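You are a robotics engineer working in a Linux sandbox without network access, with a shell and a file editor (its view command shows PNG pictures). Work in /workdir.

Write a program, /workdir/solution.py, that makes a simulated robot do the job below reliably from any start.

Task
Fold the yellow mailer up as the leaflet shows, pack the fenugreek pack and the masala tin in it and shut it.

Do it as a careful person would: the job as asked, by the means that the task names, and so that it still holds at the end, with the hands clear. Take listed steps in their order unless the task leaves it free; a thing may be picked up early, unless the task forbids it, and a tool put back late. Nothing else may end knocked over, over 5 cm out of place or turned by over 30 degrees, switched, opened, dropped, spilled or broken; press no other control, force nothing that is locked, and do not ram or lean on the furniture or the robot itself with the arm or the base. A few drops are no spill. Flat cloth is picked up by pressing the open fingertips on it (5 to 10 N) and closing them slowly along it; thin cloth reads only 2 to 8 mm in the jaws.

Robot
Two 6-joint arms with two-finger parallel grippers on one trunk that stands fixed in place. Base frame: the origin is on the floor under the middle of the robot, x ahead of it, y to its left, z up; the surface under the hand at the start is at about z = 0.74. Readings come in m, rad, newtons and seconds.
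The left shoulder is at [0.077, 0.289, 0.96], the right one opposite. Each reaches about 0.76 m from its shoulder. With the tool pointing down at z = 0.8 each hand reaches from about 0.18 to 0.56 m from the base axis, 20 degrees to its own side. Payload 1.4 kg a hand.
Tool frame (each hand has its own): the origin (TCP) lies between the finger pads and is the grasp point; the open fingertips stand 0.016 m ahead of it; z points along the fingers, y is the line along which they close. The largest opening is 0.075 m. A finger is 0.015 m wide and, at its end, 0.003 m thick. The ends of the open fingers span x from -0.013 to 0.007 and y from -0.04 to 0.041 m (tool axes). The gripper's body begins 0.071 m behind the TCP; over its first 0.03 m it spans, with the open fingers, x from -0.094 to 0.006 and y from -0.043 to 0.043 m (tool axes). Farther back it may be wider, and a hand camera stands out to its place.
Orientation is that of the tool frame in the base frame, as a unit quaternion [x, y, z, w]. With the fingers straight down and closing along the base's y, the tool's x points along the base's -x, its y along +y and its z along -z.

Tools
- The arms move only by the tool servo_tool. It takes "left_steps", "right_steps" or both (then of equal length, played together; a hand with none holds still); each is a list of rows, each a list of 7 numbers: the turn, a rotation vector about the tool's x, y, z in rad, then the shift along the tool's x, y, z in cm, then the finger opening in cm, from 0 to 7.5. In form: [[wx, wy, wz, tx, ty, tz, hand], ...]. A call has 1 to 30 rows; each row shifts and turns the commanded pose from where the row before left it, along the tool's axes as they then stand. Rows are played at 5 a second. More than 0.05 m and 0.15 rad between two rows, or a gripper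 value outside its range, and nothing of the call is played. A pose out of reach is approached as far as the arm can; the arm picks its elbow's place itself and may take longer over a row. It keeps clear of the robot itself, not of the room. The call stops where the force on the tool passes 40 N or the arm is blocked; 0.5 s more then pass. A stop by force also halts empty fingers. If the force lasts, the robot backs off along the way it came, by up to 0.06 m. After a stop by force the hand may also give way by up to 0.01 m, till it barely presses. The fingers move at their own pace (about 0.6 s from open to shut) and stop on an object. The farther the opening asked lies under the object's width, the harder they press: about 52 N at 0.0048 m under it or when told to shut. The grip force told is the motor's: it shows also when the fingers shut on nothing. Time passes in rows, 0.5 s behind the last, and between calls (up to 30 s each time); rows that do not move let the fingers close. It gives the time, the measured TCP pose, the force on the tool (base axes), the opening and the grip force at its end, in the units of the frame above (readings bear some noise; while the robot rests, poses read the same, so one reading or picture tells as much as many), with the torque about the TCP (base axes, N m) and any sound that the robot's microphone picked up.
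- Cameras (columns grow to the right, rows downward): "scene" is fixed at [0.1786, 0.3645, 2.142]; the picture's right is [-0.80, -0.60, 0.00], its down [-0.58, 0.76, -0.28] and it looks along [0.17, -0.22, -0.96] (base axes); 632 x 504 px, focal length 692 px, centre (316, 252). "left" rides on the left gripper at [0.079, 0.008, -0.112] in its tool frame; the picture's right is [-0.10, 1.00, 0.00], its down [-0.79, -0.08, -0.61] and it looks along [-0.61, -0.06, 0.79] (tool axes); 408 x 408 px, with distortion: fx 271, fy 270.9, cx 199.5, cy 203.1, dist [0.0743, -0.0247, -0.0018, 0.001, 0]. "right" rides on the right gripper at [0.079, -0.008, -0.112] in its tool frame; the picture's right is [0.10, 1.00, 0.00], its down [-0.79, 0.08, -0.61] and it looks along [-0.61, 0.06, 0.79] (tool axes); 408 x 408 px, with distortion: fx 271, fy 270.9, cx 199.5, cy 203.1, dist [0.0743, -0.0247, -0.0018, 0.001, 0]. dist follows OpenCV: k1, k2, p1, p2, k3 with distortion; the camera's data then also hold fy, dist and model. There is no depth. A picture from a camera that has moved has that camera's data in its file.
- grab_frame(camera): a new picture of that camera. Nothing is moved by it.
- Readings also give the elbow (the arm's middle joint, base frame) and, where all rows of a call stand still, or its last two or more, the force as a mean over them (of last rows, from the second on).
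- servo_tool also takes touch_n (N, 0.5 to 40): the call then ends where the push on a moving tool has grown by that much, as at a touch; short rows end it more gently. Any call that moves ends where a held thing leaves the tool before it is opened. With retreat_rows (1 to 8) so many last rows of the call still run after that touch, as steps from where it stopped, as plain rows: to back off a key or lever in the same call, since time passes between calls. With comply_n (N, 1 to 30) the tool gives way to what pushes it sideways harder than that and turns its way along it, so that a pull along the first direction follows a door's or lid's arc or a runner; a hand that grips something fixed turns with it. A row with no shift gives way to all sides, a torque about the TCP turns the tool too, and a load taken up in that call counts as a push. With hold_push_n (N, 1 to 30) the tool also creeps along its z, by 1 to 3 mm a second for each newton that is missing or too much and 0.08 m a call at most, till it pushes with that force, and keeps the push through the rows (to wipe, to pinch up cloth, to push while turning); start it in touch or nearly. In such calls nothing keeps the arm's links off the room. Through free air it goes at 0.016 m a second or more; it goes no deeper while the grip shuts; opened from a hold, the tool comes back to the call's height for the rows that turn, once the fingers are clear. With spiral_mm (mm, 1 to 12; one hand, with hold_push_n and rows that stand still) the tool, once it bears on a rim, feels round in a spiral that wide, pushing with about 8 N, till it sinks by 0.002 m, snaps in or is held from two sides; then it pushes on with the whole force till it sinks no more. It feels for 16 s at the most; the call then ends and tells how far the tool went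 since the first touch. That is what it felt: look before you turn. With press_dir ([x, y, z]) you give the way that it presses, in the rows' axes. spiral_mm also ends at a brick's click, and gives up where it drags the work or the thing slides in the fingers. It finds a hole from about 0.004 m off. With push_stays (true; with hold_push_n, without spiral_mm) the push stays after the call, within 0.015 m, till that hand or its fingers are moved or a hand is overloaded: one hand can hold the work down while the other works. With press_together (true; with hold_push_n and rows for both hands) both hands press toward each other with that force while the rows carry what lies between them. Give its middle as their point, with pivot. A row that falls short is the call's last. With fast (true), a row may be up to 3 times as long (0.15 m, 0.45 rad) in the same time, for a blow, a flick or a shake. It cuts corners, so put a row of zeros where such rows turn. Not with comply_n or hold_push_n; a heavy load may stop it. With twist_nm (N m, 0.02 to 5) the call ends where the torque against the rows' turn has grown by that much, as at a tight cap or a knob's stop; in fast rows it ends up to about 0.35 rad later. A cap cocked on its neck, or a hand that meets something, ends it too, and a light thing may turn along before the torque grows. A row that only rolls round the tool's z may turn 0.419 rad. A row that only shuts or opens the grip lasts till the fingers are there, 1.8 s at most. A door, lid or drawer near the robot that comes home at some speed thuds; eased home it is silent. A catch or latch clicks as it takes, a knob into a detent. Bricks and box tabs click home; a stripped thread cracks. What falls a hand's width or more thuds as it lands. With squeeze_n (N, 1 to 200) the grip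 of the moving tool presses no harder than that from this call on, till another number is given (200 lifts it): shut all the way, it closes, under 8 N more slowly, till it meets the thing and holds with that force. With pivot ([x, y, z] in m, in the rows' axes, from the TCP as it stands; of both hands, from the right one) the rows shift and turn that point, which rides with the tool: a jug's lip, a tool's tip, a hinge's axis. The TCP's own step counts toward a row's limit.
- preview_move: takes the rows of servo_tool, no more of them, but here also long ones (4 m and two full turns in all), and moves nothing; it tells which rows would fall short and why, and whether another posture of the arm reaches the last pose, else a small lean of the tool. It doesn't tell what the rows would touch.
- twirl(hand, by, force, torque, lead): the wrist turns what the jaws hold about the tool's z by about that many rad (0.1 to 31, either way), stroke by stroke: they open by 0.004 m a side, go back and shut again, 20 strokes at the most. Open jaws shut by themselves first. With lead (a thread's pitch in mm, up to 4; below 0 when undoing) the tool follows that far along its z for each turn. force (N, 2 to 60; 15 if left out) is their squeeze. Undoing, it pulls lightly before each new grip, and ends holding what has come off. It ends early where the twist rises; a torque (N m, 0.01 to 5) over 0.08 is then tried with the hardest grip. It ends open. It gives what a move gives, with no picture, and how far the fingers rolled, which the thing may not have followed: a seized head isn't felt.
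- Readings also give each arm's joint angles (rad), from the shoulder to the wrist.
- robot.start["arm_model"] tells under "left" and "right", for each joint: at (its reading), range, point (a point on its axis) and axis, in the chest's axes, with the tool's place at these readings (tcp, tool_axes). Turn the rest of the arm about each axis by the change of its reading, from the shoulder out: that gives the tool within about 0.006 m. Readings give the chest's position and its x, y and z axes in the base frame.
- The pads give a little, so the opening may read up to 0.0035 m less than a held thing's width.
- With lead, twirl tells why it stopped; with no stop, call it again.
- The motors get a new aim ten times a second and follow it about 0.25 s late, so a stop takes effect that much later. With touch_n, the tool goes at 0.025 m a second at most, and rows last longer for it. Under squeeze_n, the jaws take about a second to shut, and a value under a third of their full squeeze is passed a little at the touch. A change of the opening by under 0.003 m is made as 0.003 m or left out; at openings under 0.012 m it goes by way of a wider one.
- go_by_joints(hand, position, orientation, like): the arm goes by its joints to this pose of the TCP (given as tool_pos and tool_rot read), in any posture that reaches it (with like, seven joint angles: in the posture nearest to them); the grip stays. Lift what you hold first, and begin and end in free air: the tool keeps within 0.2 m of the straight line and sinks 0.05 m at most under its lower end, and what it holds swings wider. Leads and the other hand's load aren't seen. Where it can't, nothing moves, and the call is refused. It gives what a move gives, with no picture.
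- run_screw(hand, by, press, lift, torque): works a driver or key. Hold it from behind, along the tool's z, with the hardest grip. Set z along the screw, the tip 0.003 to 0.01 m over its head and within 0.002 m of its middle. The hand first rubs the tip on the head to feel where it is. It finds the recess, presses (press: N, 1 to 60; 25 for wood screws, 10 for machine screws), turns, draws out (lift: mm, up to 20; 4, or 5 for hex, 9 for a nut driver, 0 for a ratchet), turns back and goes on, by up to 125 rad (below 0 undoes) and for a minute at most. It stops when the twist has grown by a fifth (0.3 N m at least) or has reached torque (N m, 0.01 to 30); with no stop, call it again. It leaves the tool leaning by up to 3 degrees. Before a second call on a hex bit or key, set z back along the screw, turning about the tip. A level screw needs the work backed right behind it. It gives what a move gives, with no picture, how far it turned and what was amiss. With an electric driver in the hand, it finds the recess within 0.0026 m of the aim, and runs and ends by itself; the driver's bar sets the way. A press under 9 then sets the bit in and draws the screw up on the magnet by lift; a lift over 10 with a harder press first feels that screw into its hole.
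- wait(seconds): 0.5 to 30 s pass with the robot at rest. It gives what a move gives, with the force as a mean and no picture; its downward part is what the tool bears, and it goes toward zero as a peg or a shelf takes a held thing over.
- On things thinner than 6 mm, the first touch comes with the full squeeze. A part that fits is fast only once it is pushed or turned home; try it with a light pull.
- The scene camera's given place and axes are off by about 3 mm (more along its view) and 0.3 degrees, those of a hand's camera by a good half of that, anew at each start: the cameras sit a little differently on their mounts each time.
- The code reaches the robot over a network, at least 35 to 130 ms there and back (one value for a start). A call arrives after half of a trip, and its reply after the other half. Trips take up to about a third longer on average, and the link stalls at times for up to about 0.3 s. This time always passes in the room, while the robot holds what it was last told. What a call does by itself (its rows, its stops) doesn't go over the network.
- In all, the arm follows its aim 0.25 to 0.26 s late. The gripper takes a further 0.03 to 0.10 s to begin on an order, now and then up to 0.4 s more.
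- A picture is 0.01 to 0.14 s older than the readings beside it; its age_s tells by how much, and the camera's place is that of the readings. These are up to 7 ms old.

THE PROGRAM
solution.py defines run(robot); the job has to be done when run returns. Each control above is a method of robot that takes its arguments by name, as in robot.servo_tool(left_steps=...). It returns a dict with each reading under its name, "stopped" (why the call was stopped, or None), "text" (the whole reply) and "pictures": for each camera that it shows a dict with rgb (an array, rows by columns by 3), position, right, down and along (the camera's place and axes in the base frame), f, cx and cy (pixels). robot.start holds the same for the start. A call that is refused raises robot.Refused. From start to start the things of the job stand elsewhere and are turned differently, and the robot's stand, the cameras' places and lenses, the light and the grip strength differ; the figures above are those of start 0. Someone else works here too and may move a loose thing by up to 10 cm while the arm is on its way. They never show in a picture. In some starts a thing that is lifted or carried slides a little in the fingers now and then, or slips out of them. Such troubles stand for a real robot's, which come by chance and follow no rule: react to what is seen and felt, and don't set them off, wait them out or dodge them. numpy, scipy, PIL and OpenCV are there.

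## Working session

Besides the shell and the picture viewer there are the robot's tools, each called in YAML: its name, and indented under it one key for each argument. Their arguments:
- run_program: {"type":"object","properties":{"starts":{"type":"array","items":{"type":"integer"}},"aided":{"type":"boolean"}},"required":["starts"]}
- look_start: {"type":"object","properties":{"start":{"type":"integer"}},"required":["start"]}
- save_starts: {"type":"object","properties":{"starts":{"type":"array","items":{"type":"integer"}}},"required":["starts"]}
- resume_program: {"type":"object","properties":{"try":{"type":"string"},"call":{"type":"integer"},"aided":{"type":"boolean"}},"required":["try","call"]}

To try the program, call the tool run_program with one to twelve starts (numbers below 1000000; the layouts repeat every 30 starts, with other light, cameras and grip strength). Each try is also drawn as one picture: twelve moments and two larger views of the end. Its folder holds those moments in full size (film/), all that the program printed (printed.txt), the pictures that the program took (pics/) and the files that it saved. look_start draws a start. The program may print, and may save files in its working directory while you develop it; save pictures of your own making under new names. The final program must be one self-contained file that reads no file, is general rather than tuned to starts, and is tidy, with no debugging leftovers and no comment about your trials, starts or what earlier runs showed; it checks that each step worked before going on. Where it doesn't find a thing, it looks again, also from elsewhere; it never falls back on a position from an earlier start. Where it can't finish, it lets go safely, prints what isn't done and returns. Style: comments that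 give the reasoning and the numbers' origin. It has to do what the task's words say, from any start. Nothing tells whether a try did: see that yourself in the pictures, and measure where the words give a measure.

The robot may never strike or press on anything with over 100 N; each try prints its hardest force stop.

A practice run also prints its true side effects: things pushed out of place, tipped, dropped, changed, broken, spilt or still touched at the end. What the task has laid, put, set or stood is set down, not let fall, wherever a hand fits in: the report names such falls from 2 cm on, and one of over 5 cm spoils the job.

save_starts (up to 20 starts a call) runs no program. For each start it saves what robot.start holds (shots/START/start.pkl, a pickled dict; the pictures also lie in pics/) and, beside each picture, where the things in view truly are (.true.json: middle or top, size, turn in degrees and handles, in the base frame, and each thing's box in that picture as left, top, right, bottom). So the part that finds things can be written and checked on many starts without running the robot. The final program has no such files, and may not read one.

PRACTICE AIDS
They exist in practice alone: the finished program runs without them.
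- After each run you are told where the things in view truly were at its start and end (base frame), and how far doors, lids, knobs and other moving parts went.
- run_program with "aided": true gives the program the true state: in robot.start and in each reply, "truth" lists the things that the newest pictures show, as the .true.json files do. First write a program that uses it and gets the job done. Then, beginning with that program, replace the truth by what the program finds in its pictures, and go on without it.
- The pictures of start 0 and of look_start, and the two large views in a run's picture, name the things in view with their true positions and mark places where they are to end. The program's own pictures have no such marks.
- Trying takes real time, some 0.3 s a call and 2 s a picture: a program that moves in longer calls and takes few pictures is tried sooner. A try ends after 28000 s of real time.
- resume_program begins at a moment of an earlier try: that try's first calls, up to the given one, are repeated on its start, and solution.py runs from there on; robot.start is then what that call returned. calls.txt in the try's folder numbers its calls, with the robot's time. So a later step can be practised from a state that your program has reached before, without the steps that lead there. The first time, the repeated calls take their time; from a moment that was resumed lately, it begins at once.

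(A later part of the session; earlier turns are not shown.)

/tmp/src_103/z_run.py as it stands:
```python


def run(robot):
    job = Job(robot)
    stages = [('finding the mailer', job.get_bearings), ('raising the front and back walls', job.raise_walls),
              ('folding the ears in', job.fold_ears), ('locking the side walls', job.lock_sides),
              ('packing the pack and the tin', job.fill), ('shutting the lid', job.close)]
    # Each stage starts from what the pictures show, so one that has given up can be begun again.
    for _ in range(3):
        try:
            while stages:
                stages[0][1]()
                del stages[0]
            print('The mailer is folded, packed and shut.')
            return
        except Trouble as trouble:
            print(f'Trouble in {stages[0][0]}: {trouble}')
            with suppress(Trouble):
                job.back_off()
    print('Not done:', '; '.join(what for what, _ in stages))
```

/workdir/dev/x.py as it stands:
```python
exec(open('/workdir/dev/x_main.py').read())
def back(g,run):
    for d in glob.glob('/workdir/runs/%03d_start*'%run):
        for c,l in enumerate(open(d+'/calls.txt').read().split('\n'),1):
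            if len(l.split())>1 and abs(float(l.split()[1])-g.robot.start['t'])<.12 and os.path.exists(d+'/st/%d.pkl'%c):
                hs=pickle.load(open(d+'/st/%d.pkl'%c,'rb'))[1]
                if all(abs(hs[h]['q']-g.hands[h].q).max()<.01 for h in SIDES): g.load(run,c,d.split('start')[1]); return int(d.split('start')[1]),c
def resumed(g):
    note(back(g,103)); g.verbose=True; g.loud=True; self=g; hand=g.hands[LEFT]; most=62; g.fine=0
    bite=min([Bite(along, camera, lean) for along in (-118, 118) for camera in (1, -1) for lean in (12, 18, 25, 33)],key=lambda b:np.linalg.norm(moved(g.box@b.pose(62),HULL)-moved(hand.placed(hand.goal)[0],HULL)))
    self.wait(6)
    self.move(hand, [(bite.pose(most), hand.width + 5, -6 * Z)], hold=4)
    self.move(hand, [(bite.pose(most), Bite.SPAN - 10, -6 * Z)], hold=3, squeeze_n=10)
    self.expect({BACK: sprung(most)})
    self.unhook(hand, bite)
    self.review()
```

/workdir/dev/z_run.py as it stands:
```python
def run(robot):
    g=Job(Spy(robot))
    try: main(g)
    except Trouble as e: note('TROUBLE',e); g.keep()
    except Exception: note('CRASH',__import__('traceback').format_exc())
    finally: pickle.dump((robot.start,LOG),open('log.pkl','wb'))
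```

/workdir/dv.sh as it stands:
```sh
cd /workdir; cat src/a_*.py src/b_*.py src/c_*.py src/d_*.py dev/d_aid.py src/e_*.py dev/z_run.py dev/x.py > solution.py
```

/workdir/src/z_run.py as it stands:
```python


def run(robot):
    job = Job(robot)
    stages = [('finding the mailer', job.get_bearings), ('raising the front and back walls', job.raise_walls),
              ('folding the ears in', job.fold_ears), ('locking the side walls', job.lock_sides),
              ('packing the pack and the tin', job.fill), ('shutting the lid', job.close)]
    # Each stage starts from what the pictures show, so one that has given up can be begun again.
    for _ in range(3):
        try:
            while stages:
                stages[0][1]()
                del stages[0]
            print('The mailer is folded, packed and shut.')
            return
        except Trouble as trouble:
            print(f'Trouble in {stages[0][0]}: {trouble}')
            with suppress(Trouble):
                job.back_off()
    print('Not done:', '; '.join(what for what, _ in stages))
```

resume_program:
  try: "103_start62"
  call: 39
  aided: true

```text
start 62: the program ran to its end; ended at 100 s after 9 calls; force stops 0; side effects: spice mailer right front ear is still touched; picture: runs/108_start62/film.png
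truly, at the start (base frame, m): yellow mailer middle [0.307, 0.238, 0.741], turned -115.0 degrees; fenugreek pack middle [0.392, -0.155, 0.758], turned 115.0 degrees; yellow mailer inside top [0.311, 0.236, 0.743], turned -115.0 degrees; masala tin middle [0.477, -0.115, 0.758], turned 115.0 degrees; yellow mailer front wall middle [0.223, 0.277, 0.741], turned to 0.0 degrees (shut 90.0, open 0.0); yellow mailer back wall middle [0.392, 0.198, 0.741], turned to -0.0 degrees (shut 90.0, open 0.0); yellow mailer left outer wall middle [0.364, 0.36, 0.741], turned to 0.0 degrees (shut 90.0, open 0.0); yellow mailer left front ear middle [0.278, 0.392, 0.741], turned to -0.0 degrees (shut 90.0, open 0.0); yellow mailer left back ear middle [0.444, 0.315, 0.741], turned to 0.0 degrees (shut 90.0, open 0.0); yellow mailer right outer wall middle [0.25, 0.116, 0.741], turned to 0.0 degrees (shut 90.0, open 0.0); yellow mailer left wall top middle [0.379, 0.392, 0.741], turned to 0.0 degrees (shut 90.0, open 0.0); yellow mailer right front ear middle [0.17, 0.161, 0.741], turned to -0.0 degrees (shut 90.0, open 0.0); yellow mailer right back ear middle [0.336, 0.084, 0.741], turned to 0.0 degrees (shut 90.0, open 0.0); yellow mailer right wall top middle [0.235, 0.084, 0.741], turned to 0.0 degrees (shut 90.0, open 0.0); yellow mailer left inner wall middle [0.394, 0.423, 0.741], turned to 0.0 degrees (shut 90.0, open 0.0); yellow mailer lid middle [0.474, 0.16, 0.741], turned to -0.0 degrees (shut 90.0, open 0.0)
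truly, at the end (base frame, m): yellow mailer middle [0.318, 0.234, 0.76], turned -116.0 degrees; fenugreek pack middle [0.392, -0.155, 0.758], turned 115.0 degrees; yellow mailer inside top [0.322, 0.232, 0.76], turned -116.0 degrees; masala tin middle [0.477, -0.115, 0.758], turned 115.0 degrees; yellow mailer right lid wing middle [0.43, 0.049, 0.752], turned to 0.0 degrees (shut 90.0, open 0.0); yellow mailer right back ear middle [0.341, 0.08, 0.744], turned to 0.0 degrees (shut 90.0, open 0.0); yellow mailer right inner wall middle [0.228, 0.051, 0.761], turned to 0.0 degrees (shut 90.0, open 0.0); yellow mailer right wall top middle [0.243, 0.082, 0.761], turned to 0.0 degrees (shut 90.0, open 0.0); yellow mailer front wall middle [0.239, 0.273, 0.787], turned to -0.0 degrees (shut 90.0, open 0.0); bamboo board middle [0.434, -0.135, 0.744], turned 115.0 degrees; yellow mailer right outer wall middle [0.258, 0.113, 0.76], turned to 1.0 degrees (shut 90.0, open 0.0); yellow mailer left front ear middle [0.296, 0.387, 0.787], turned to 0.0 degrees (shut 90.0, open 0.0); yellow mailer lid middle [0.48, 0.153, 0.752], turned to -0.3 degrees (shut 90.0, open 0.0); yellow mailer back wall middle [0.399, 0.194, 0.744], turned to 21.9 degrees (shut 90.0, open 0.0); yellow mailer left outer wall middle [0.378, 0.355, 0.76], turned to 1.1 degrees (shut 90.0, open 0.0); yellow mailer right front ear middle [0.183, 0.159, 0.786], turned to -1.3 degrees (shut 90.0, open 0.0)
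truly, parts that move: yellow mailer front wall turns from 90 (shut) to 0 (open) degrees: 0 at the start, 0 to 0 on the way, -0 at the end; yellow mailer back wall turns from 90 (shut) to 0 (open) degrees: -0 at the start, -0 to 62.9 on the way, 21.9 at the end; yellow mailer left outer wall turns from 90 (shut) to 0 (open) degrees: 0 at the start, -0.9 to 1.9 on the way, 1.1 at the end; yellow mailer left front ear turns from 90 (shut) to 0 (open) degrees: -0 at the start, -0 to -0 on the way, 0 at the end; yellow mailer left back ear turns from 90 (shut) to 0 (open) degrees: 0 at the start, -5.7 to 0 on the way, -0.4 at the end; yellow mailer right outer wall turns from 90 (shut) to 0 (open) degrees: 0 at the start, 0 to 1 on the way, 1 at the end; yellow mailer left wall top turns from 90 (shut) to 0 (open) degrees: 0 at the start, 0 to 1.2 on the way, 1.1 at the end; yellow mailer right front ear turns from 90 (shut) to 0 (open) degrees: -0 at the start, -1.3 to -0 on the way, -1.3 at the end
```

```bash
cd /workdir; cat runs/10[678]*/out.txt; cat /tmp/dd.txt
```

```text
(57, 43)
44 wait B(-6 0 -0) BW=63 RBE=-5
45 l 115 75 33 F -2 -2 6 w59 B(-6 2 -0) tilt9 B=9 BW=23 RBE=0
46 l 116 72 27 F -0 -0 3 w46 B(-6 2 -1) tilt3 B=0
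47 l 116 91 4 F -2 -5 12 w46 B(-7 3 -1) tilt24 B=24
48 l 115 85 23 F 4 4 -1 w75 B(-6 5 -0) tilt24
53 == t=97 [380.3 176.4 -73.5] q85 tilt24 
(61, 26)
27 wait B(-7 -8 0) BW=66 ROW=-2 RBE=-6 RWT=2
28 l 113 71 31 F -2 -4 8 w59 B(-7 -6 -1) tilt10 B=10 BW=25 ROW=-0 RBE=0
29 l 116 68 25 F -1 -0 3 w46 B(-8 -5 -1) tilt12 B=12
30 l 114 85 6 F -3 -6 14 w46 B(-8 -5 -1) tilt27 B=27 BW=27
31 l 115 82 19 F 4 5 -1 w74 B(-6 -2 0) tilt27
35 == t=77 [361.4 187.5 -76.8] q87 tilt27 
(62, 39)
40 wait BW=63 LBE=-6
41 l -120 76 34 F 3 -3 7 w59 B(0 4 -1) tilt9 B=9 BW=25 LBE=0
42 l -121 74 27 F 1 -1 3 w46 B(-0 5 -1) tilt11 B=11
43 l -121 92 6 F -0 -3 14 w46 B(-0 5 -1) tilt17 B=17 BW=17 LOW=2
44 l -115 86 26 F -0 3 -1 w75 B(1 6 -1) tilt17 BW=22
48 == t=100 [ 315.7  242.5 -116.3] q86 tilt17 
#14 BWL(l1.9)(l1.8) engaged -0.5 53.8; levered 62 53.8; FWL T26(l1.9) FWL1 R124(l1.5) FWU R140 >400,280,-115(r1.8) LL L136 >400,320,-125(r0.3) BWU(r0.1) LFEI >360,240,-115(l1.3) LBEI >340,240,-105(l-0.2) RFEI >400,320,-85(r1.6) RBEI(r-1.0) RWL >480,320,-115(r1.9) LWL >400,200,-85(l1.8) RWL(r0.0) nudge('flap',(68, 252)) [68 134 179 h-60 l63,-10]; LWL(l0.8) nudge('left wing',(-134, 195)) [-134 53 134 h0 l-0,-10]; FPP >340,200,-105(r1.1) holds 54.0; MTP(r1.5) holds 54.0; RWF(r0.4) LWF >360,200,-95(l1.2) FB(r0.8) LS >400,200,-55(l1.5) DONE; dry ok 1137 s sim, 124 s cpu;
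#25 BWL(l1.9)(r1.8) engaged -0.5 53.8; levered 62 53.8; FWL L85(r0.3) FWL1 T42(l1.9) FWL2 R124(l1.9) FWU R140 >380,120,-115(r1.9) LL L136(r0.5) BWU(r0.4) LFEI(l1.6) LBEI >360,120,-105(l0.3) RFEI >380,160,-75(r1.8) RBEI >340,120,-75(r0.2) RWL >400,160,-95(r1.9) LWL(l1.7) RWL >440,120,-85(r0.2) nudge('flap',(68, 252)) [68 134 179 h-74 l72,-10]; LWL(l1.2) nudge('left wing',(-134, 210)) [-134 54 149 h0 l-0,-10]; FPP >360,120,-115(r1.2) holds 54.0; MTP(r1.7) holds 54.0; RWF >380,160,-135(r0.9) LWF >380,200,-95(l1.2) FB(r0.9) LS >400,160,-55(l1.6) DONE; dry ok 1156 s sim, 142 s cpu;
```

```bash
cd /workdir; rm -rf /tmp/src_109; cp -r src /tmp/src_109; sh dv.sh
```

```text
(no output)
```

run_program:
  starts: [84,85,89,92,103,104,86,87,88,90,91,108]
  aided: true

```text
start 84: the program ran to its end; ended at 1479 s after 737 calls; force stops 0; side effects: none; picture: runs/109_start84/film.png
truly, at the start (base frame, m): yellow mailer middle [0.396, 0.148, 0.741], turned -95.0 degrees; fenugreek pack middle [0.413, -0.22, 0.758], turned 5.0 degrees; yellow mailer inside top [0.4, 0.148, 0.743], turned -95.0 degrees; masala tin middle [0.422, -0.314, 0.758], turned 5.0 degrees; yellow mailer front wall middle [0.304, 0.157, 0.741], turned to 0.0 degrees (shut 90.0, open 0.0); yellow mailer left front ear middle [0.316, 0.283, 0.741], turned to -0.0 degrees (shut 90.0, open 0.0); yellow mailer left outer wall middle [0.408, 0.283, 0.741], turned to 0.0 degrees (shut 90.0, open 0.0); yellow mailer back wall middle [0.489, 0.14, 0.741], turned to -0.0 degrees (shut 90.0, open 0.0); yellow mailer right front ear middle [0.294, 0.03, 0.741], turned to -0.0 degrees (shut 90.0, open 0.0); yellow mailer right outer wall middle [0.385, 0.014, 0.741], turned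 to 0.0 degrees (shut 90.0, open 0.0); yellow mailer left wall top middle [0.411, 0.318, 0.741], turned to 0.0 degrees (shut 90.0, open 0.0); yellow mailer left back ear middle [0.499, 0.267, 0.741], turned to 0.0 degrees (shut 90.0, open 0.0); yellow mailer right wall top middle [0.381, -0.021, 0.741], turned to 0.0 degrees (shut 90.0, open 0.0); yellow mailer left inner wall middle [0.414, 0.352, 0.741], turned to 0.0 degrees (shut 90.0, open 0.0); yellow mailer right back ear middle [0.477, 0.013, 0.741], turned to 0.0 degrees (shut 90.0, open 0.0); yellow mailer lid middle [0.58, 0.132, 0.741], turned to -0.0 degrees (shut 90.0, open 0.0)
truly, at the end (base frame, m): yellow mailer middle [0.418, 0.1, 0.741], turned -134.0 degrees; yellow mailer front wall middle [0.374, 0.143, 0.773], turned to 89.2 degrees (shut 90.0, open 0.0); yellow mailer tuck flap middle [0.376, 0.141, 0.772], turned to 88.6 degrees (shut 90.0, open 0.0); yellow mailer right wall top middle [0.349, 0.028, 0.804], turned to 93.3 degrees (shut 90.0, open 0.0); yellow mailer left wall top middle [0.488, 0.172, 0.805], turned to 87.7 degrees (shut 90.0, open 0.0); yellow mailer left lid wing middle [0.482, 0.166, 0.779], turned to 91.8 degrees (shut 90.0, open 0.0); yellow mailer back wall middle [0.462, 0.058, 0.773], turned to 91.2 degrees (shut 90.0, open 0.0); yellow mailer left inner wall middle [0.485, 0.17, 0.774], turned to 91.6 degrees (shut 90.0, open 0.0); yellow mailer left outer wall middle [0.49, 0.175, 0.773], turned to 89.6 degrees (shut 90.0, open 0.0); yellow mailer right lid wing middle [0.354, 0.034, 0.779], turned to 89.1 degrees (shut 90.0, open 0.0); yellow mailer lid middle [0.418, 0.1, 0.802], turned to 91.0 degrees (shut 90.0, open 0.0); yellow mailer right outer wall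 middle [0.346, 0.026, 0.773], turned to 89.6 degrees (shut 90.0, open 0.0); yellow mailer right inner wall middle [0.351, 0.031, 0.773], turned to 86.0 degrees (shut 90.0, open 0.0); bamboo board middle [0.417, -0.267, 0.744], turned 5.0 degrees
truly, parts that move: yellow mailer front wall turns from 90 (shut) to 0 (open) degrees: 0 at the start, 0 to 139.2 on the way, 89.2 at the end; yellow mailer left front ear turns from 90 (shut) to 0 (open) degrees: -0 at the start, -6.7 to 153.9 on the way, 89.5 at the end; yellow mailer left outer wall turns from 90 (shut) to 0 (open) degrees: 0 at the start, -0.1 to 90.4 on the way, 89.6 at the end; yellow mailer back wall turns from 90 (shut) to 0 (open) degrees: -0 at the start, -0 to 140.8 on the way, 91.2 at the end; yellow mailer right front ear turns from 90 (shut) to 0 (open) degrees: -0 at the start, -6.7 to 141.2 on the way, 89.5 at the end; yellow mailer right outer wall turns from 90 (shut) to 0 (open) degrees: 0 at the start, 0 to 90.4 on the way, 89.6 at the end; yellow mailer left wall top turns from 90 (shut) to 0 (open) degrees: 0 at the start, 0 to 98 on the way, 87.7 at the end; yellow mailer left back ear turns from 90 (shut) to 0 (open) degrees: 0 at the start, -9.9 to 136.6 on the way, 89.5 at the end

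start 85: the program ran to its end; ended at 3920 s after 2077 calls; force stops 1, the hardest at 40 N; side effects: none; picture: runs/109_start85/film.png
truly, at the start (base frame, m): yellow mailer middle [0.353, 0.094, 0.741], turned -93.0 degrees; fenugreek pack middle [0.315, -0.278, 0.758], turned 42.0 degrees; yellow mailer inside top [0.357, 0.094, 0.743], turned -93.0 degrees; masala tin middle [0.378, -0.348, 0.758], turned 42.0 degrees; yellow mailer front wall middle [0.261, 0.099, 0.741], turned to 0.0 degrees (shut 90.0, open 0.0); yellow mailer right front ear middle [0.255, -0.028, 0.741], turned to -0.0 degrees (shut 90.0, open 0.0); yellow mailer right outer wall middle [0.346, -0.041, 0.741], turned to 0.0 degrees (shut 90.0, open 0.0); yellow mailer right wall top middle [0.344, -0.075, 0.741], turned to 0.0 degrees (shut 90.0, open 0.0); yellow mailer right inner wall middle [0.342, -0.11, 0.741], turned to 0.0 degrees (shut 90.0, open 0.0); yellow mailer back wall middle [0.446, 0.089, 0.741], turned to -0.0 degrees (shut 90.0, open 0.0); yellow mailer right back ear middle [0.438, -0.038, 0.741], turned to 0.0 degrees (shut 90.0, open 0.0); yellow mailer left front ear middle [0.269, 0.227, 0.741], turned to -0.0 degrees (shut 90.0, open 0.0); yellow mailer left outer wall middle [0.361, 0.229, 0.741], turned to 0.0 degrees (shut 90.0, open 0.0); bamboo board middle [0.347, -0.313, 0.744], turned 42.0 degrees; yellow mailer left wall top middle [0.363, 0.264, 0.741], turned to 0.0 degrees (shut 90.0, open 0.0); yellow mailer left back ear middle [0.452, 0.216, 0.741], turned to 0.0 degrees (shut 90.0, open 0.0)
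truly, at the end (base frame, m): yellow mailer middle [0.358, 0.128, 0.741], turned -93.0 degrees; fenugreek pack middle [0.315, -0.278, 0.758], turned 42.0 degrees; yellow mailer inside top [0.361, 0.127, 0.743], turned -93.0 degrees; masala tin middle [0.378, -0.348, 0.758], turned 42.0 degrees; yellow mailer left wall top middle [0.365, 0.27, 0.794], turned to 39.7 degrees (shut 90.0, open 0.0); yellow mailer left inner wall middle [0.364, 0.24, 0.806], turned to 72.7 degrees (shut 90.0, open 0.0); yellow mailer left front ear middle [0.324, 0.234, 0.775], turned to 81.1 degrees (shut 90.0, open 0.0); yellow mailer left outer wall middle [0.364, 0.251, 0.766], turned to 51.1 degrees (shut 90.0, open 0.0); yellow mailer left lid wing middle [0.46, 0.238, 0.861], turned to 0.8 degrees (shut 90.0, open 0.0); yellow mailer right inner wall middle [0.351, 0.004, 0.802], turned to 76.9 degrees (shut 90.0, open 0.0); yellow mailer right wall top middle [0.349, -0.024, 0.786], turned to 39.0 degrees (shut 90.0, open 0.0); yellow mailer left back ear middle [0.407, 0.228, 0.778], turned to 83.5 degrees (shut 90.0, open 0.0); yellow mailer right front ear middle [0.313, 0.027, 0.776], turned to 83.5 degrees (shut 90.0, open 0.0); yellow mailer right lid wing middle [0.447, 0.007, 0.861], turned to 0.9 degrees (shut 90.0, open 0.0); yellow mailer right outer wall middle [0.35, 0.0, 0.762], turned to 40.7 degrees (shut 90.0, open 0.0); yellow mailer right back ear middle [0.396, 0.022, 0.778], turned to 83.0 degrees (shut 90.0, open 0.0)
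truly, parts that move: yellow mailer front wall turns from 90 (shut) to 0 (open) degrees: 0 at the start, 0 to 140.2 on the way, 81.2 at the end; yellow mailer right front ear turns from 90 (shut) to 0 (open) degrees: -0 at the start, -8.3 to 146.5 on the way, 83.5 at the end; yellow mailer right outer wall turns from 90 (shut) to 0 (open) degrees: 0 at the start, -1.3 to 90.7 on the way, 40.7 at the end; yellow mailer right wall top turns from 90 (shut) to 0 (open) degrees: 0 at the start, 0 to 70.6 on the way, 39 at the end; yellow mailer right inner wall turns from 90 (shut) to 0 (open) degrees: 0 at the start, -0.1 to 130.5 on the way, 76.9 at the end; yellow mailer back wall turns from 90 (shut) to 0 (open) degrees: -0 at the start, -0 to 90.9 on the way, 73.5 at the end; yellow mailer right back ear turns from 90 (shut) to 0 (open) degrees: 0 at the start, -4.4 to 153.9 on the way, 83 at the end; yellow mailer left front ear turns from 90 (shut) to 0 (open) degrees: -0 at the start, -8.3 to 144.6 on the way, 81.1 at the end

start 89: the program did not end by itself; ended at 315 s after 175 calls; force stops 0; side effects: none; picture: runs/109_start89/film.png
truly, at the start (base frame, m): yellow mailer middle [0.303, 0.163, 0.741], turned -88.0 degrees; fenugreek pack middle [0.407, -0.186, 0.758], turned -14.0 degrees; yellow mailer inside top [0.307, 0.163, 0.743], turned -88.0 degrees; masala tin middle [0.384, -0.277, 0.758], turned -14.0 degrees; yellow mailer back wall middle [0.396, 0.167, 0.741], turned to -0.0 degrees (shut 90.0, open 0.0); yellow mailer left back ear middle [0.39, 0.294, 0.741], turned to 0.0 degrees (shut 90.0, open 0.0); yellow mailer left outer wall middle [0.298, 0.298, 0.741], turned to 0.0 degrees (shut 90.0, open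 0.0); yellow mailer left wall top middle [0.297, 0.333, 0.741], turned to 0.0 degrees (shut 90.0, open 0.0); yellow mailer front wall middle [0.21, 0.16, 0.741], turned to 0.0 degrees (shut 90.0, open 0.0); yellow mailer lid middle [0.487, 0.17, 0.741], turned to -0.0 degrees (shut 90.0, open 0.0); yellow mailer left lid wing middle [0.484, 0.285, 0.741], turned to 0.0 degrees (shut 90.0, open 0.0); yellow mailer left front ear middle [0.207, 0.287, 0.741], turned to -0.0 degrees (shut 90.0, open 0.0); yellow mailer right back ear middle [0.399, 0.039, 0.741], turned to 0.0 degrees (shut 90.0, open 0.0); yellow mailer left inner wall middle [0.296, 0.367, 0.741], turned to 0.0 degrees (shut 90.0, open 0.0); yellow mailer right outer wall middle [0.308, 0.028, 0.741], turned to 0.0 degrees (shut 90.0, open 0.0); yellow mailer right lid wing middle [0.493, 0.055, 0.741], turned to 0.0 degrees (shut 90.0, open 0.0)
truly, at the end (base frame, m): yellow mailer middle [0.376, 0.193, 0.742], turned -95.0 degrees; fenugreek pack middle [0.407, -0.186, 0.758], turned -14.0 degrees; yellow mailer inside top [0.38, 0.193, 0.743], turned -95.0 degrees; masala tin middle [0.384, -0.277, 0.758], turned -14.0 degrees; yellow mailer right lid wing middle [0.525, 0.064, 0.817], turned to 1.2 degrees (shut 90.0, open 0.0); yellow mailer left front ear middle [0.321, 0.326, 0.771], turned to -1.1 degrees (shut 90.0, open 0.0); yellow mailer right back ear middle [0.449, 0.059, 0.76], turned to 1.1 degrees (shut 90.0, open 0.0); yellow mailer left inner wall middle [0.394, 0.396, 0.742], turned to 0.4 degrees (shut 90.0, open 0.0); yellow mailer left wall top middle [0.391, 0.362, 0.742], turned to 0.3 degrees (shut 90.0, open 0.0); yellow mailer right inner wall middle [0.358, -0.01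, 0.742], turned to 0.4 degrees (shut 90.0, open 0.0); yellow mailer left outer wall middle [0.388, 0.328, 0.742], turned to 0.0 degrees (shut 90.0, open 0.0); yellow mailer right wall top middle [0.361, 0.024, 0.742], turned to -0.4 degrees (shut 90.0, open 0.0); yellow mailer right outer wall middle [0.364, 0.059, 0.742], turned to 0.2 degrees (shut 90.0, open 0.0); yellow mailer left back ear middle [0.472, 0.312, 0.76], turned to 0.6 degrees (shut 90.0, open 0.0); yellow mailer right front ear middle [0.298, 0.072, 0.771], turned to -1.1 degrees (shut 90.0, open 0.0); yellow mailer front wall middle [0.31, 0.199, 0.772], turned to 81.2 degrees (shut 90.0, open 0.0)
truly, parts that move: yellow mailer back wall turns from 90 (shut) to 0 (open) degrees: -0 at the start, -3.7 to 87 on the way, 37.8 at the end; yellow mailer left back ear turns from 90 (shut) to 0 (open) degrees: 0 at the start, 0 to 0.7 on the way, 0.6 at the end; yellow mailer left outer wall turns from 90 (shut) to 0 (open) degrees: 0 at the start, 0 to 0.5 on the way, 0 at the end; yellow mailer left wall top turns from 90 (shut) to 0 (open) degrees: 0 at the start, 0 to 0.4 on the way, 0.3 at the end; yellow mailer front wall turns from 90 (shut) to 0 (open) degrees: 0 at the start, 0 to 138.6 on the way, 81.2 at the end; yellow mailer lid turns from 90 (shut) to 0 (open) degrees: -0 at the start, -0.6 to 8.9 on the way, -0.6 at the end; yellow mailer left lid wing turns from 90 (shut) to 0 (open) degrees: 0 at the start, 0 to 0.8 on the way, 0.8 at the end; yellow mailer left front ear turns from 90 (shut) to 0 (open) degrees: -0 at the start, -5.8 to 1 on the way, -1.1 at the end

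start 92: the program ran to its end; ended at 1758 s after 923 calls; force stops 1, the hardest at 40 N; side effects: none; picture: runs/109_start92/film.png
truly, at the start (base frame, m): yellow mailer middle [0.307, 0.238, 0.741], turned -115.0 degrees; fenugreek pack middle [0.392, -0.156, 0.758], turned 115.0 degrees; yellow mailer inside top [0.311, 0.236, 0.743], turned -115.0 degrees; masala tin middle [0.477, -0.115, 0.758], turned 115.0 degrees; yellow mailer front wall middle [0.223, 0.277, 0.741], turned to 0.0 degrees (shut 90.0, open 0.0); yellow mailer back wall middle [0.392, 0.198, 0.741], turned to -0.0 degrees (shut 90.0, open 0.0); yellow mailer left outer wall middle [0.364, 0.36, 0.741], turned to 0.0 degrees (shut 90.0, open 0.0); yellow mailer left front ear middle [0.278, 0.392, 0.741], turned to -0.0 degrees (shut 90.0, open 0.0); yellow t-shirt middle [0.533, -0.391, 0.772], its own corners (two of the hem, then the upper outer ends) [[0.454, -0.395, 0.741], [0.526, -0.387, 0.741], [0.582, -0.489, 0.741], [0.478, -0.314, 0.741]], the middle of its top edge [0.617, -0.414, 0.745], 21% lying open; yellow mailer left back ear middle [0.444, 0.314, 0.741], turned to 0.0 degrees (shut 90.0, open 0.0); yellow mailer left wall top middle [0.379, 0.392, 0.741], turned to 0.0 degrees (shut 90.0, open 0.0); yellow mailer right outer wall middle [0.25, 0.115, 0.741], turned to 0.0 degrees (shut 90.0, open 0.0); yellow mailer right front ear middle [0.17, 0.161, 0.741], turned to -0.0 degrees (shut 90.0, open 0.0); yellow mailer right back ear middle [0.337, 0.084, 0.741], turned to 0.0 degrees (shut 90.0, open 0.0); yellow mailer left inner wall middle [0.394, 0.423, 0.741], turned to 0.0 degrees (shut 90.0, open 0.0); yellow mailer right wall top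 middle [0.235, 0.084, 0.741], turned to 0.0 degrees (shut 90.0, open 0.0)
truly, at the end (base frame, m): bamboo board middle [0.435, -0.135, 0.744], turned 115.0 degrees; yellow mailer left wall top middle [0.483, 0.276, 0.804], turned to 94.4 degrees (shut 90.0, open 0.0); yellow mailer lid middle [0.425, 0.194, 0.802], turned to 91.2 degrees (shut 90.0, open 0.0); yellow mailer left lid wing middle [0.479, 0.269, 0.778], turned to 89.1 degrees (shut 90.0, open 0.0); yellow mailer front wall middle [0.375, 0.23, 0.773], turned to 89.6 degrees (shut 90.0, open 0.0); yellow mailer tuck flap middle [0.383, 0.224, 0.772], turned to 102.6 degrees (shut 90.0, open 0.0); yellow mailer left inner wall middle [0.481, 0.273, 0.773], turned to 85.0 degrees (shut 90.0, open 0.0); yellow mailer left outer wall middle [0.485, 0.278, 0.773], turned to 89.6 degrees (shut 90.0, open 0.0); yellow mailer right wall top middle [0.367, 0.112, 0.804], turned to 93.7 degrees (shut 90.0, open 0.0); yellow mailer right outer wall middle [0.365, 0.109, 0.773], turned to 89.6 degrees (shut 90.0, open 0.0); yellow mailer right lid wing middle [0.372, 0.119, 0.778], turned to 90.3 degrees (shut 90.0, open 0.0); yellow mailer right inner wall middle [0.369, 0.115, 0.773], turned to 85.7 degrees (shut 90.0, open 0.0); yellow mailer back wall middle [0.475, 0.159, 0.773], turned to 91.2 degrees (shut 90.0, open 0.0); yellow t-shirt middle [0.533, -0.391, 0.772], its own corners (two of the hem, then the upper outer ends) [[0.454, -0.395, 0.741], [0.526, -0.387, 0.741], [0.582, -0.489, 0.741], [0.478, -0.314, 0.741]], the middle of its top edge [0.617, -0.414, 0.745], 21% lying open; mailer leaflet middle [0.743, 0.296, 0.873], turned -95.0 degrees
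truly, parts that move: yellow mailer front wall turns from 90 (shut) to 0 (open) degrees: 0 at the start, -0.1 to 139.9 on the way, 89.6 at the end; yellow mailer back wall turns from 90 (shut) to 0 (open) degrees: -0 at the start, -0 to 144.6 on the way, 91.2 at the end; yellow mailer left outer wall turns from 90 (shut) to 0 (open) degrees: 0 at the start, -0.8 to 90.4 on the way, 89.6 at the end; yellow mailer left front ear turns from 90 (shut) to 0 (open) degrees: -0 at the start, -7.5 to 145.9 on the way, 89.6 at the end; yellow mailer left back ear turns from 90 (shut) to 0 (open) degrees: 0 at the start, -18.7 to 144.2 on the way, 89.5 at the end; yellow mailer left wall top turns from 90 (shut) to 0 (open) degrees: 0 at the start, 0 to 98.5 on the way, 94.4 at the end; yellow mailer right outer wall turns from 90 (shut) to 0 (open) degrees: 0 at the start, 0 to 90.4 on the way, 89.6 at the end; yellow mailer right front ear turns from 90 (shut) to 0 (open) degrees: -0 at the start, -7.5 to 147.2 on the way, 89.5 at the end

start 103: the program ran to its end; ended at 344 s after 207 calls; force stops 0; side effects: none; picture: runs/109_start103/film.png
truly, at the start (base frame, m): yellow mailer middle [0.293, 0.254, 0.741], turned -91.0 degrees; fenugreek pack middle [0.415, -0.17, 0.758], turned 179.0 degrees; yellow mailer inside top [0.297, 0.254, 0.743], turned -91.0 degrees; masala tin middle [0.416, -0.076, 0.758], turned 179.0 degrees; yellow mailer front wall middle [0.2, 0.255, 0.741], turned to 0.0 degrees (shut 90.0, open 0.0); yellow mailer back wall middle [0.386, 0.252, 0.741], turned to -0.0 degrees (shut 90.0, open 0.0); yellow mailer left outer wall middle [0.296, 0.389, 0.741], turned to 0.0 degrees (shut 90.0, open 0.0); yellow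 mailer left front ear middle [0.204, 0.383, 0.741], turned to -0.0 degrees (shut 90.0, open 0.0); yellow mailer left back ear middle [0.387, 0.379, 0.741], turned to 0.0 degrees (shut 90.0, open 0.0); yellow mailer left wall top middle [0.296, 0.423, 0.741], turned to 0.0 degrees (shut 90.0, open 0.0); yellow mailer right outer wall middle [0.29, 0.119, 0.741], turned to 0.0 degrees (shut 90.0, open 0.0); yellow mailer right front ear middle [0.199, 0.128, 0.741], turned to -0.0 degrees (shut 90.0, open 0.0); yellow mailer left inner wall middle [0.297, 0.458, 0.741], turned to 0.0 degrees (shut 90.0, open 0.0); yellow mailer right back ear middle [0.382, 0.124, 0.741], turned to 0.0 degrees (shut 90.0, open 0.0); yellow mailer lid middle [0.477, 0.25, 0.741], turned to -0.0 degrees (shut 90.0, open 0.0); yellow t-shirt middle [0.533, -0.39, 0.772], its own corners (two of the hem, then the upper outer ends) [[0.454, -0.395, 0.741], [0.526, -0.387, 0.741], [0.582, -0.489, 0.741], [0.478, -0.313, 0.741]], the middle of its top edge [0.617, -0.414, 0.745], 21% lying open
truly, at the end (base frame, m): yellow mailer middle [0.298, 0.25, 0.742], turned -95.0 degrees; fenugreek pack middle [0.415, -0.17, 0.758], turned 179.0 degrees; yellow mailer inside top [0.302, 0.249, 0.743], turned -95.0 degrees; masala tin middle [0.416, -0.076, 0.758], turned 179.0 degrees; yellow mailer right lid wing middle [0.437, 0.122, 0.829], turned to 0.1 degrees (shut 90.0, open 0.0); yellow mailer left front ear middle [0.238, 0.383, 0.77], turned to 0.9 degrees (shut 90.0, open 0.0); bamboo board middle [0.415, -0.123, 0.744], turned 179.0 degrees; yellow mailer right back ear middle [0.37, 0.116, 0.763], turned to -0.0 degrees (shut 90.0, open 0.0); yellow mailer left outer wall middle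 [0.309, 0.384, 0.742], turned to -0.0 degrees (shut 90.0, open 0.0); yellow mailer left wall top middle [0.312, 0.419, 0.742], turned to 0.4 degrees (shut 90.0, open 0.0); yellow mailer left lid wing middle [0.456, 0.352, 0.829], turned to 0.3 degrees (shut 90.0, open 0.0); yellow mailer right inner wall middle [0.28, 0.046, 0.742], turned to 0.7 degrees (shut 90.0, open 0.0); yellow mailer left back ear middle [0.391, 0.37, 0.763], turned to 0.4 degrees (shut 90.0, open 0.0); yellow mailer front wall middle [0.226, 0.256, 0.771], turned to 70.4 degrees (shut 90.0, open 0.0); yellow mailer left inner wall middle [0.315, 0.453, 0.742], turned to 0.1 degrees (shut 90.0, open 0.0); yellow mailer right wall top middle [0.283, 0.081, 0.742], turned to 0.9 degrees (shut 90.0, open 0.0)
truly, parts that move: yellow mailer front wall turns from 90 (shut) to 0 (open) degrees: 0 at the start, 0 to 122.9 on the way, 70.4 at the end; yellow mailer back wall turns from 90 (shut) to 0 (open) degrees: -0 at the start, -0 to 88.5 on the way, 44.5 at the end; yellow mailer left outer wall turns from 90 (shut) to 0 (open) degrees: 0 at the start, 0 to 1.1 on the way, -0 at the end; yellow mailer left front ear turns from 90 (shut) to 0 (open) degrees: -0 at the start, -0 to 1.3 on the way, 0.9 at the end; yellow mailer left back ear turns from 90 (shut) to 0 (open) degrees: 0 at the start, 0 to 0.4 on the way, 0.4 at the end; yellow mailer left wall top turns from 90 (shut) to 0 (open) degrees: 0 at the start, 0 to 0.4 on the way, 0.4 at the end; yellow mailer right outer wall turns from 90 (shut) to 0 (open) degrees: 0 at the start, 0 to 2.7 on the way, -0 at the end; yellow mailer right front ear turns from 90 (shut) to 0 (open) degrees: -0 at the start, -0 to -0 on the way, 0 at the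 end

start 104: the program ran to its end; ended at 1440 s after 766 calls; force stops 0; side effects: none; picture: runs/109_start104/film.png
truly, at the start (base frame, m): yellow mailer middle [0.416, 0.345, 0.741], turned -95.0 degrees; fenugreek pack middle [0.427, 0.004, 0.758], turned 14.0 degrees; yellow mailer inside top [0.419, 0.344, 0.743], turned -95.0 degrees; masala tin middle [0.45, -0.087, 0.758], turned 14.0 degrees; yellow mailer front wall middle [0.323, 0.353, 0.741], turned to 0.0 degrees (shut 90.0, open 0.0); yellow mailer right front ear middle [0.312, 0.226, 0.741], turned to -0.0 degrees (shut 90.0, open 0.0); yellow mailer right outer wall middle [0.403, 0.21, 0.741], turned to 0.0 degrees (shut 90.0, open 0.0); yellow mailer left front ear middle [0.336, 0.48, 0.741], turned to -0.0 degrees (shut 90.0, open 0.0); yellow mailer right wall top middle [0.4, 0.175, 0.741], turned to 0.0 degrees (shut 90.0, open 0.0); yellow mailer right inner wall middle [0.396, 0.141, 0.741], turned to 0.0 degrees (shut 90.0, open 0.0); yellow mailer left outer wall middle [0.428, 0.479, 0.741], turned to 0.0 degrees (shut 90.0, open 0.0); yellow mailer back wall middle [0.508, 0.336, 0.741], turned to -0.0 degrees (shut 90.0, open 0.0); yellow mailer right back ear middle [0.495, 0.209, 0.741], turned to 0.0 degrees (shut 90.0, open 0.0); yellow t-shirt middle [0.633, -0.391, 0.772], its own corners (two of the hem, then the upper outer ends) [[0.554, -0.395, 0.741], [0.626, -0.387, 0.741], [0.682, -0.489, 0.741], [0.578, -0.314, 0.741]], the middle of its top edge [0.717, -0.414, 0.745], 21% lying open; yellow mailer left wall top middle [0.431, 0.514, 0.741], turned to 0.0 degrees (shut 90.0, open 0.0); yellow mailer left inner wall middle [0.435,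 0.548, 0.741], turned to 0.0 degrees (shut 90.0, open 0.0)
truly, at the end (base frame, m): bamboo board middle [0.456, -0.046, 0.744], turned 6.0 degrees; yellow mailer front wall middle [0.352, 0.366, 0.773], turned to 89.2 degrees (shut 90.0, open 0.0); yellow mailer tuck flap middle [0.354, 0.364, 0.772], turned to 88.6 degrees (shut 90.0, open 0.0); yellow mailer lid middle [0.395, 0.321, 0.802], turned to 91.0 degrees (shut 90.0, open 0.0); yellow mailer right wall top middle [0.323, 0.252, 0.805], turned to 85.3 degrees (shut 90.0, open 0.0); yellow mailer right lid wing middle [0.328, 0.257, 0.779], turned to 89.1 degrees (shut 90.0, open 0.0); yellow mailer left wall top middle [0.467, 0.391, 0.804], turned to 92.0 degrees (shut 90.0, open 0.0); yellow mailer right inner wall middle [0.325, 0.254, 0.774], turned to 94.0 degrees (shut 90.0, open 0.0); yellow mailer right outer wall middle [0.32, 0.249, 0.773], turned to 89.6 degrees (shut 90.0, open 0.0); yellow mailer left inner wall middle [0.464, 0.388, 0.773], turned to 87.4 degrees (shut 90.0, open 0.0); yellow mailer left outer wall middle [0.469, 0.393, 0.773], turned to 89.6 degrees (shut 90.0, open 0.0); yellow mailer back wall middle [0.437, 0.278, 0.773], turned to 91.2 degrees (shut 90.0, open 0.0); mailer leaflet middle [0.852, 0.174, 0.873], turned -87.0 degrees
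truly, parts that move: yellow mailer front wall turns from 90 (shut) to 0 (open) degrees: 0 at the start, 0 to 139.9 on the way, 89.2 at the end; yellow mailer right front ear turns from 90 (shut) to 0 (open) degrees: -0 at the start, -7.6 to 145 on the way, 89.5 at the end; yellow mailer right outer wall turns from 90 (shut) to 0 (open) degrees: 0 at the start, -0.2 to 90.5 on the way, 89.6 at the end; yellow mailer left front ear turns from 90 (shut) to 0 (open) degrees: -0 at the start, -7.6 to 142 on the way, 89.5 at the end; yellow mailer right wall top turns from 90 (shut) to 0 (open) degrees: 0 at the start, -0.7 to 85.4 on the way, 85.3 at the end; yellow mailer right inner wall turns from 90 (shut) to 0 (open) degrees: 0 at the start, -0.5 to 111.6 on the way, 94 at the end; yellow mailer left outer wall turns from 90 (shut) to 0 (open) degrees: 0 at the start, 0 to 90.4 on the way, 89.6 at the end; yellow mailer back wall turns from 90 (shut) to 0 (open) degrees: -0 at the start, -0 to 139.4 on the way, 91.2 at the end

start 86: the program did not end by itself; ended at 187 s after 89 calls; force stops 0; side effects: none; picture: runs/109_start86/film.png
truly, at the start (base frame, m): yellow mailer middle [0.337, 0.192, 0.741], turned -93.0 degrees; fenugreek pack middle [0.465, -0.285, 0.758], turned 165.0 degrees; yellow mailer inside top [0.341, 0.191, 0.743], turned -93.0 degrees; masala tin middle [0.49, -0.194, 0.758], turned 165.0 degrees; yellow mailer right outer wall middle [0.329, 0.057, 0.741], turned to 0.0 degrees (shut 90.0, open 0.0); yellow mailer front wall middle [0.245, 0.197, 0.741], turned to 0.0 degrees (shut 90.0, open 0.0); yellow mailer right front ear middle [0.238, 0.07, 0.741], turned to -0.0 degrees (shut 90.0, open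 0.0); yellow mailer right wall top middle [0.327, 0.022, 0.741], turned to 0.0 degrees (shut 90.0, open 0.0); yellow mailer back wall middle [0.43, 0.186, 0.741], turned to -0.0 degrees (shut 90.0, open 0.0); yellow mailer right back ear middle [0.421, 0.059, 0.741], turned to 0.0 degrees (shut 90.0, open 0.0); yellow mailer right inner wall middle [0.325, -0.012, 0.741], turned to 0.0 degrees (shut 90.0, open 0.0); yellow mailer left outer wall middle [0.346, 0.326, 0.741], turned to 0.0 degrees (shut 90.0, open 0.0); yellow mailer left front ear middle [0.254, 0.324, 0.741], turned to -0.0 degrees (shut 90.0, open 0.0); yellow t-shirt middle [0.533, -0.491, 0.772], its own corners (two of the hem, then the upper outer ends) [[0.454, -0.495, 0.741], [0.526, -0.487, 0.741], [0.582, -0.589, 0.741], [0.478, -0.414, 0.741]], the middle of its top edge [0.617, -0.514, 0.745], 21% lying open; yellow mailer left back ear middle [0.437, 0.313, 0.741], turned to 0.0 degrees (shut 90.0, open 0.0); yellow mailer lid middle [0.522, 0.18, 0.741], turned to -0.0 degrees (shut 90.0, open 0.0)
truly, at the end (base frame, m): yellow mailer middle [0.34, 0.186, 0.742], turned -95.0 degrees; fenugreek pack middle [0.465, -0.285, 0.758], turned 165.0 degrees; yellow mailer inside top [0.344, 0.186, 0.743], turned -95.0 degrees; masala tin middle [0.49, -0.194, 0.758], turned 165.0 degrees; yellow mailer right inner wall middle [0.323, -0.017, 0.742], turned to -0.1 degrees (shut 90.0, open 0.0); yellow mailer right wall top middle [0.326, 0.017, 0.742], turned to 0.1 degrees (shut 90.0, open 0.0); yellow mailer right front ear middle [0.262, 0.065, 0.771], turned to -1.1 degrees (shut 90.0, open 0.0); yellow mailer right outer wall middle [0.329, 0.051, 0.742], turned to 0.0 degrees (shut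 90.0, open 0.0); yellow mailer right back ear middle [0.414, 0.052, 0.76], turned to 0.1 degrees (shut 90.0, open 0.0); yellow mailer right lid wing middle [0.489, 0.057, 0.818], turned to 0.0 degrees (shut 90.0, open 0.0); yellow mailer left front ear middle [0.284, 0.319, 0.771], turned to -1.1 degrees (shut 90.0, open 0.0); yellow mailer front wall middle [0.274, 0.192, 0.772], turned to 80.2 degrees (shut 90.0, open 0.0); yellow mailer back wall middle [0.426, 0.178, 0.761], turned to 38.2 degrees (shut 90.0, open 0.0); yellow mailer lid middle [0.498, 0.172, 0.817], turned to -0.7 degrees (shut 90.0, open 0.0); bamboo board middle [0.477, -0.24, 0.744], turned 165.0 degrees; yellow mailer left outer wall middle [0.352, 0.32, 0.742], turned to 0.0 degrees (shut 90.0, open 0.0)
truly, parts that move: yellow mailer right outer wall turns from 90 (shut) to 0 (open) degrees: 0 at the start, 0 to 2.3 on the way, 0 at the end; yellow mailer front wall turns from 90 (shut) to 0 (open) degrees: 0 at the start, 0 to 138.4 on the way, 80.2 at the end; yellow mailer right front ear turns from 90 (shut) to 0 (open) degrees: -0 at the start, -5.4 to 2.2 on the way, -1.1 at the end; yellow mailer right wall top turns from 90 (shut) to 0 (open) degrees: 0 at the start, -0.1 to 0.2 on the way, 0.1 at the end; yellow mailer back wall turns from 90 (shut) to 0 (open) degrees: -0 at the start, -0 to 88.1 on the way, 38.2 at the end; yellow mailer right back ear turns from 90 (shut) to 0 (open) degrees: 0 at the start, -2.6 to 0.1 on the way, 0.1 at the end; yellow mailer right inner wall turns from 90 (shut) to 0 (open) degrees: 0 at the start, -0.2 to 0 on the way, -0.1 at the end; yellow mailer left outer wall turns from 90 (shut) to 0 (open) degrees: 0 at the start, 0 to 0.8 on the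 way, 0 at the end

start 87: the program ran to its end; ended at 1317 s after 709 calls; force stops 0; side effects: none; picture: runs/109_start87/film.png
truly, at the start (base frame, m): yellow mailer middle [0.373, 0.172, 0.741], turned -74.0 degrees; fenugreek pack middle [0.38, -0.267, 0.758], turned -132.0 degrees; yellow mailer inside top [0.377, 0.174, 0.743], turned -74.0 degrees; masala tin middle [0.31, -0.205, 0.758], turned -132.0 degrees; yellow mailer front wall middle [0.284, 0.146, 0.741], turned to 0.0 degrees (shut 90.0, open 0.0); yellow mailer left front ear middle [0.25, 0.269, 0.741], turned to -0.0 degrees (shut 90.0, open 0.0); yellow mailer right front ear middle [0.321, 0.024, 0.741], turned to -0.0 degrees (shut 90.0, open 0.0); yellow mailer left outer wall middle [0.336, 0.302, 0.741], turned to 0.0 degrees (shut 90.0, open 0.0); yellow mailer right outer wall middle [0.411, 0.043, 0.741], turned to 0.0 degrees (shut 90.0, open 0.0); yellow mailer back wall middle [0.463, 0.199, 0.741], turned to -0.0 degrees (shut 90.0, open 0.0); yellow mailer left wall top middle [0.326, 0.336, 0.741], turned to 0.0 degrees (shut 90.0, open 0.0); yellow mailer right wall top middle [0.421, 0.009, 0.741], turned to 0.0 degrees (shut 90.0, open 0.0); yellow t-shirt middle [0.583, -0.491, 0.772], its own corners (two of the hem, then the upper outer ends) [[0.504, -0.495, 0.741], [0.576, -0.487, 0.741], [0.632, -0.589, 0.741], [0.528, -0.414, 0.741]], the middle of its top edge [0.667, -0.514, 0.745], 21% lying open; yellow mailer left back ear middle [0.426, 0.32, 0.741], turned to 0.0 degrees (shut 90.0, open 0.0); yellow mailer left inner wall middle [0.316, 0.368, 0.741], turned to 0.0 degrees (shut 90.0, open 0.0); yellow mailer right back ear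 middle [0.497, 0.076, 0.741], turned to 0.0 degrees (shut 90.0, open 0.0)
truly, at the end (base frame, m): yellow mailer middle [0.445, 0.08, 0.741], turned -136.0 degrees; yellow mailer front wall middle [0.402, 0.125, 0.773], turned to 89.2 degrees (shut 90.0, open 0.0); yellow mailer tuck flap middle [0.404, 0.123, 0.772], turned to 88.6 degrees (shut 90.0, open 0.0); yellow mailer right wall top middle [0.372, 0.011, 0.805], turned to 89.4 degrees (shut 90.0, open 0.0); yellow mailer left wall top middle [0.518, 0.149, 0.804], turned to 92.0 degrees (shut 90.0, open 0.0); yellow mailer right lid wing middle [0.378, 0.016, 0.779], turned to 89.9 degrees (shut 90.0, open 0.0); yellow mailer right outer wall middle [0.37, 0.009, 0.773], turned to 89.6 degrees (shut 90.0, open 0.0); yellow mailer lid middle [0.445, 0.08, 0.802], turned to 91.0 degrees (shut 90.0, open 0.0); yellow mailer right inner wall middle [0.375, 0.014, 0.774], turned to 90.0 degrees (shut 90.0, open 0.0); yellow mailer left lid wing middle [0.512, 0.143, 0.779], turned to 89.1 degrees (shut 90.0, open 0.0); yellow mailer left inner wall middle [0.515, 0.146, 0.773], turned to 87.3 degrees (shut 90.0, open 0.0); yellow mailer left outer wall middle [0.52, 0.151, 0.773], turned to 89.6 degrees (shut 90.0, open 0.0); bamboo board middle [0.345, -0.236, 0.744], turned -132.0 degrees; yellow mailer back wall middle [0.487, 0.036, 0.773], turned to 91.2 degrees (shut 90.0, open 0.0); yellow t-shirt middle [0.583, -0.491, 0.772], its own corners (two of the hem, then the upper outer ends) [[0.504, -0.495, 0.741], [0.576, -0.487, 0.741], [0.632, -0.589, 0.741], [0.528, -0.414, 0.741]], the middle of its top edge [0.667, -0.514, 0.745], 21% lying open
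truly, parts that move: yellow mailer front wall turns from 90 (shut) to 0 (open) degrees: 0 at the start, 0 to 139.2 on the way, 89.2 at the end; yellow mailer left front ear turns from 90 (shut) to 0 (open) degrees: -0 at the start, -6.7 to 139.8 on the way, 89.5 at the end; yellow mailer right front ear turns from 90 (shut) to 0 (open) degrees: -0 at the start, -6.7 to 141.6 on the way, 89.5 at the end; yellow mailer left outer wall turns from 90 (shut) to 0 (open) degrees: 0 at the start, 0 to 90.4 on the way, 89.6 at the end; yellow mailer right outer wall turns from 90 (shut) to 0 (open) degrees: 0 at the start, -0.3 to 90.4 on the way, 89.6 at the end; yellow mailer back wall turns from 90 (shut) to 0 (open) degrees: -0 at the start, -4.5 to 143.6 on the way, 91.2 at the end; yellow mailer left wall top turns from 90 (shut) to 0 (open) degrees: 0 at the start, -0.1 to 98.1 on the way, 92 at the end; yellow mailer right wall top turns from 90 (shut) to 0 (open) degrees: 0 at the start, 0 to 90.9 on the way, 89.4 at the end

start 88: the program ran to its end; ended at 1495 s after 789 calls; force stops 0; side effects: none; picture: runs/109_start88/film.png
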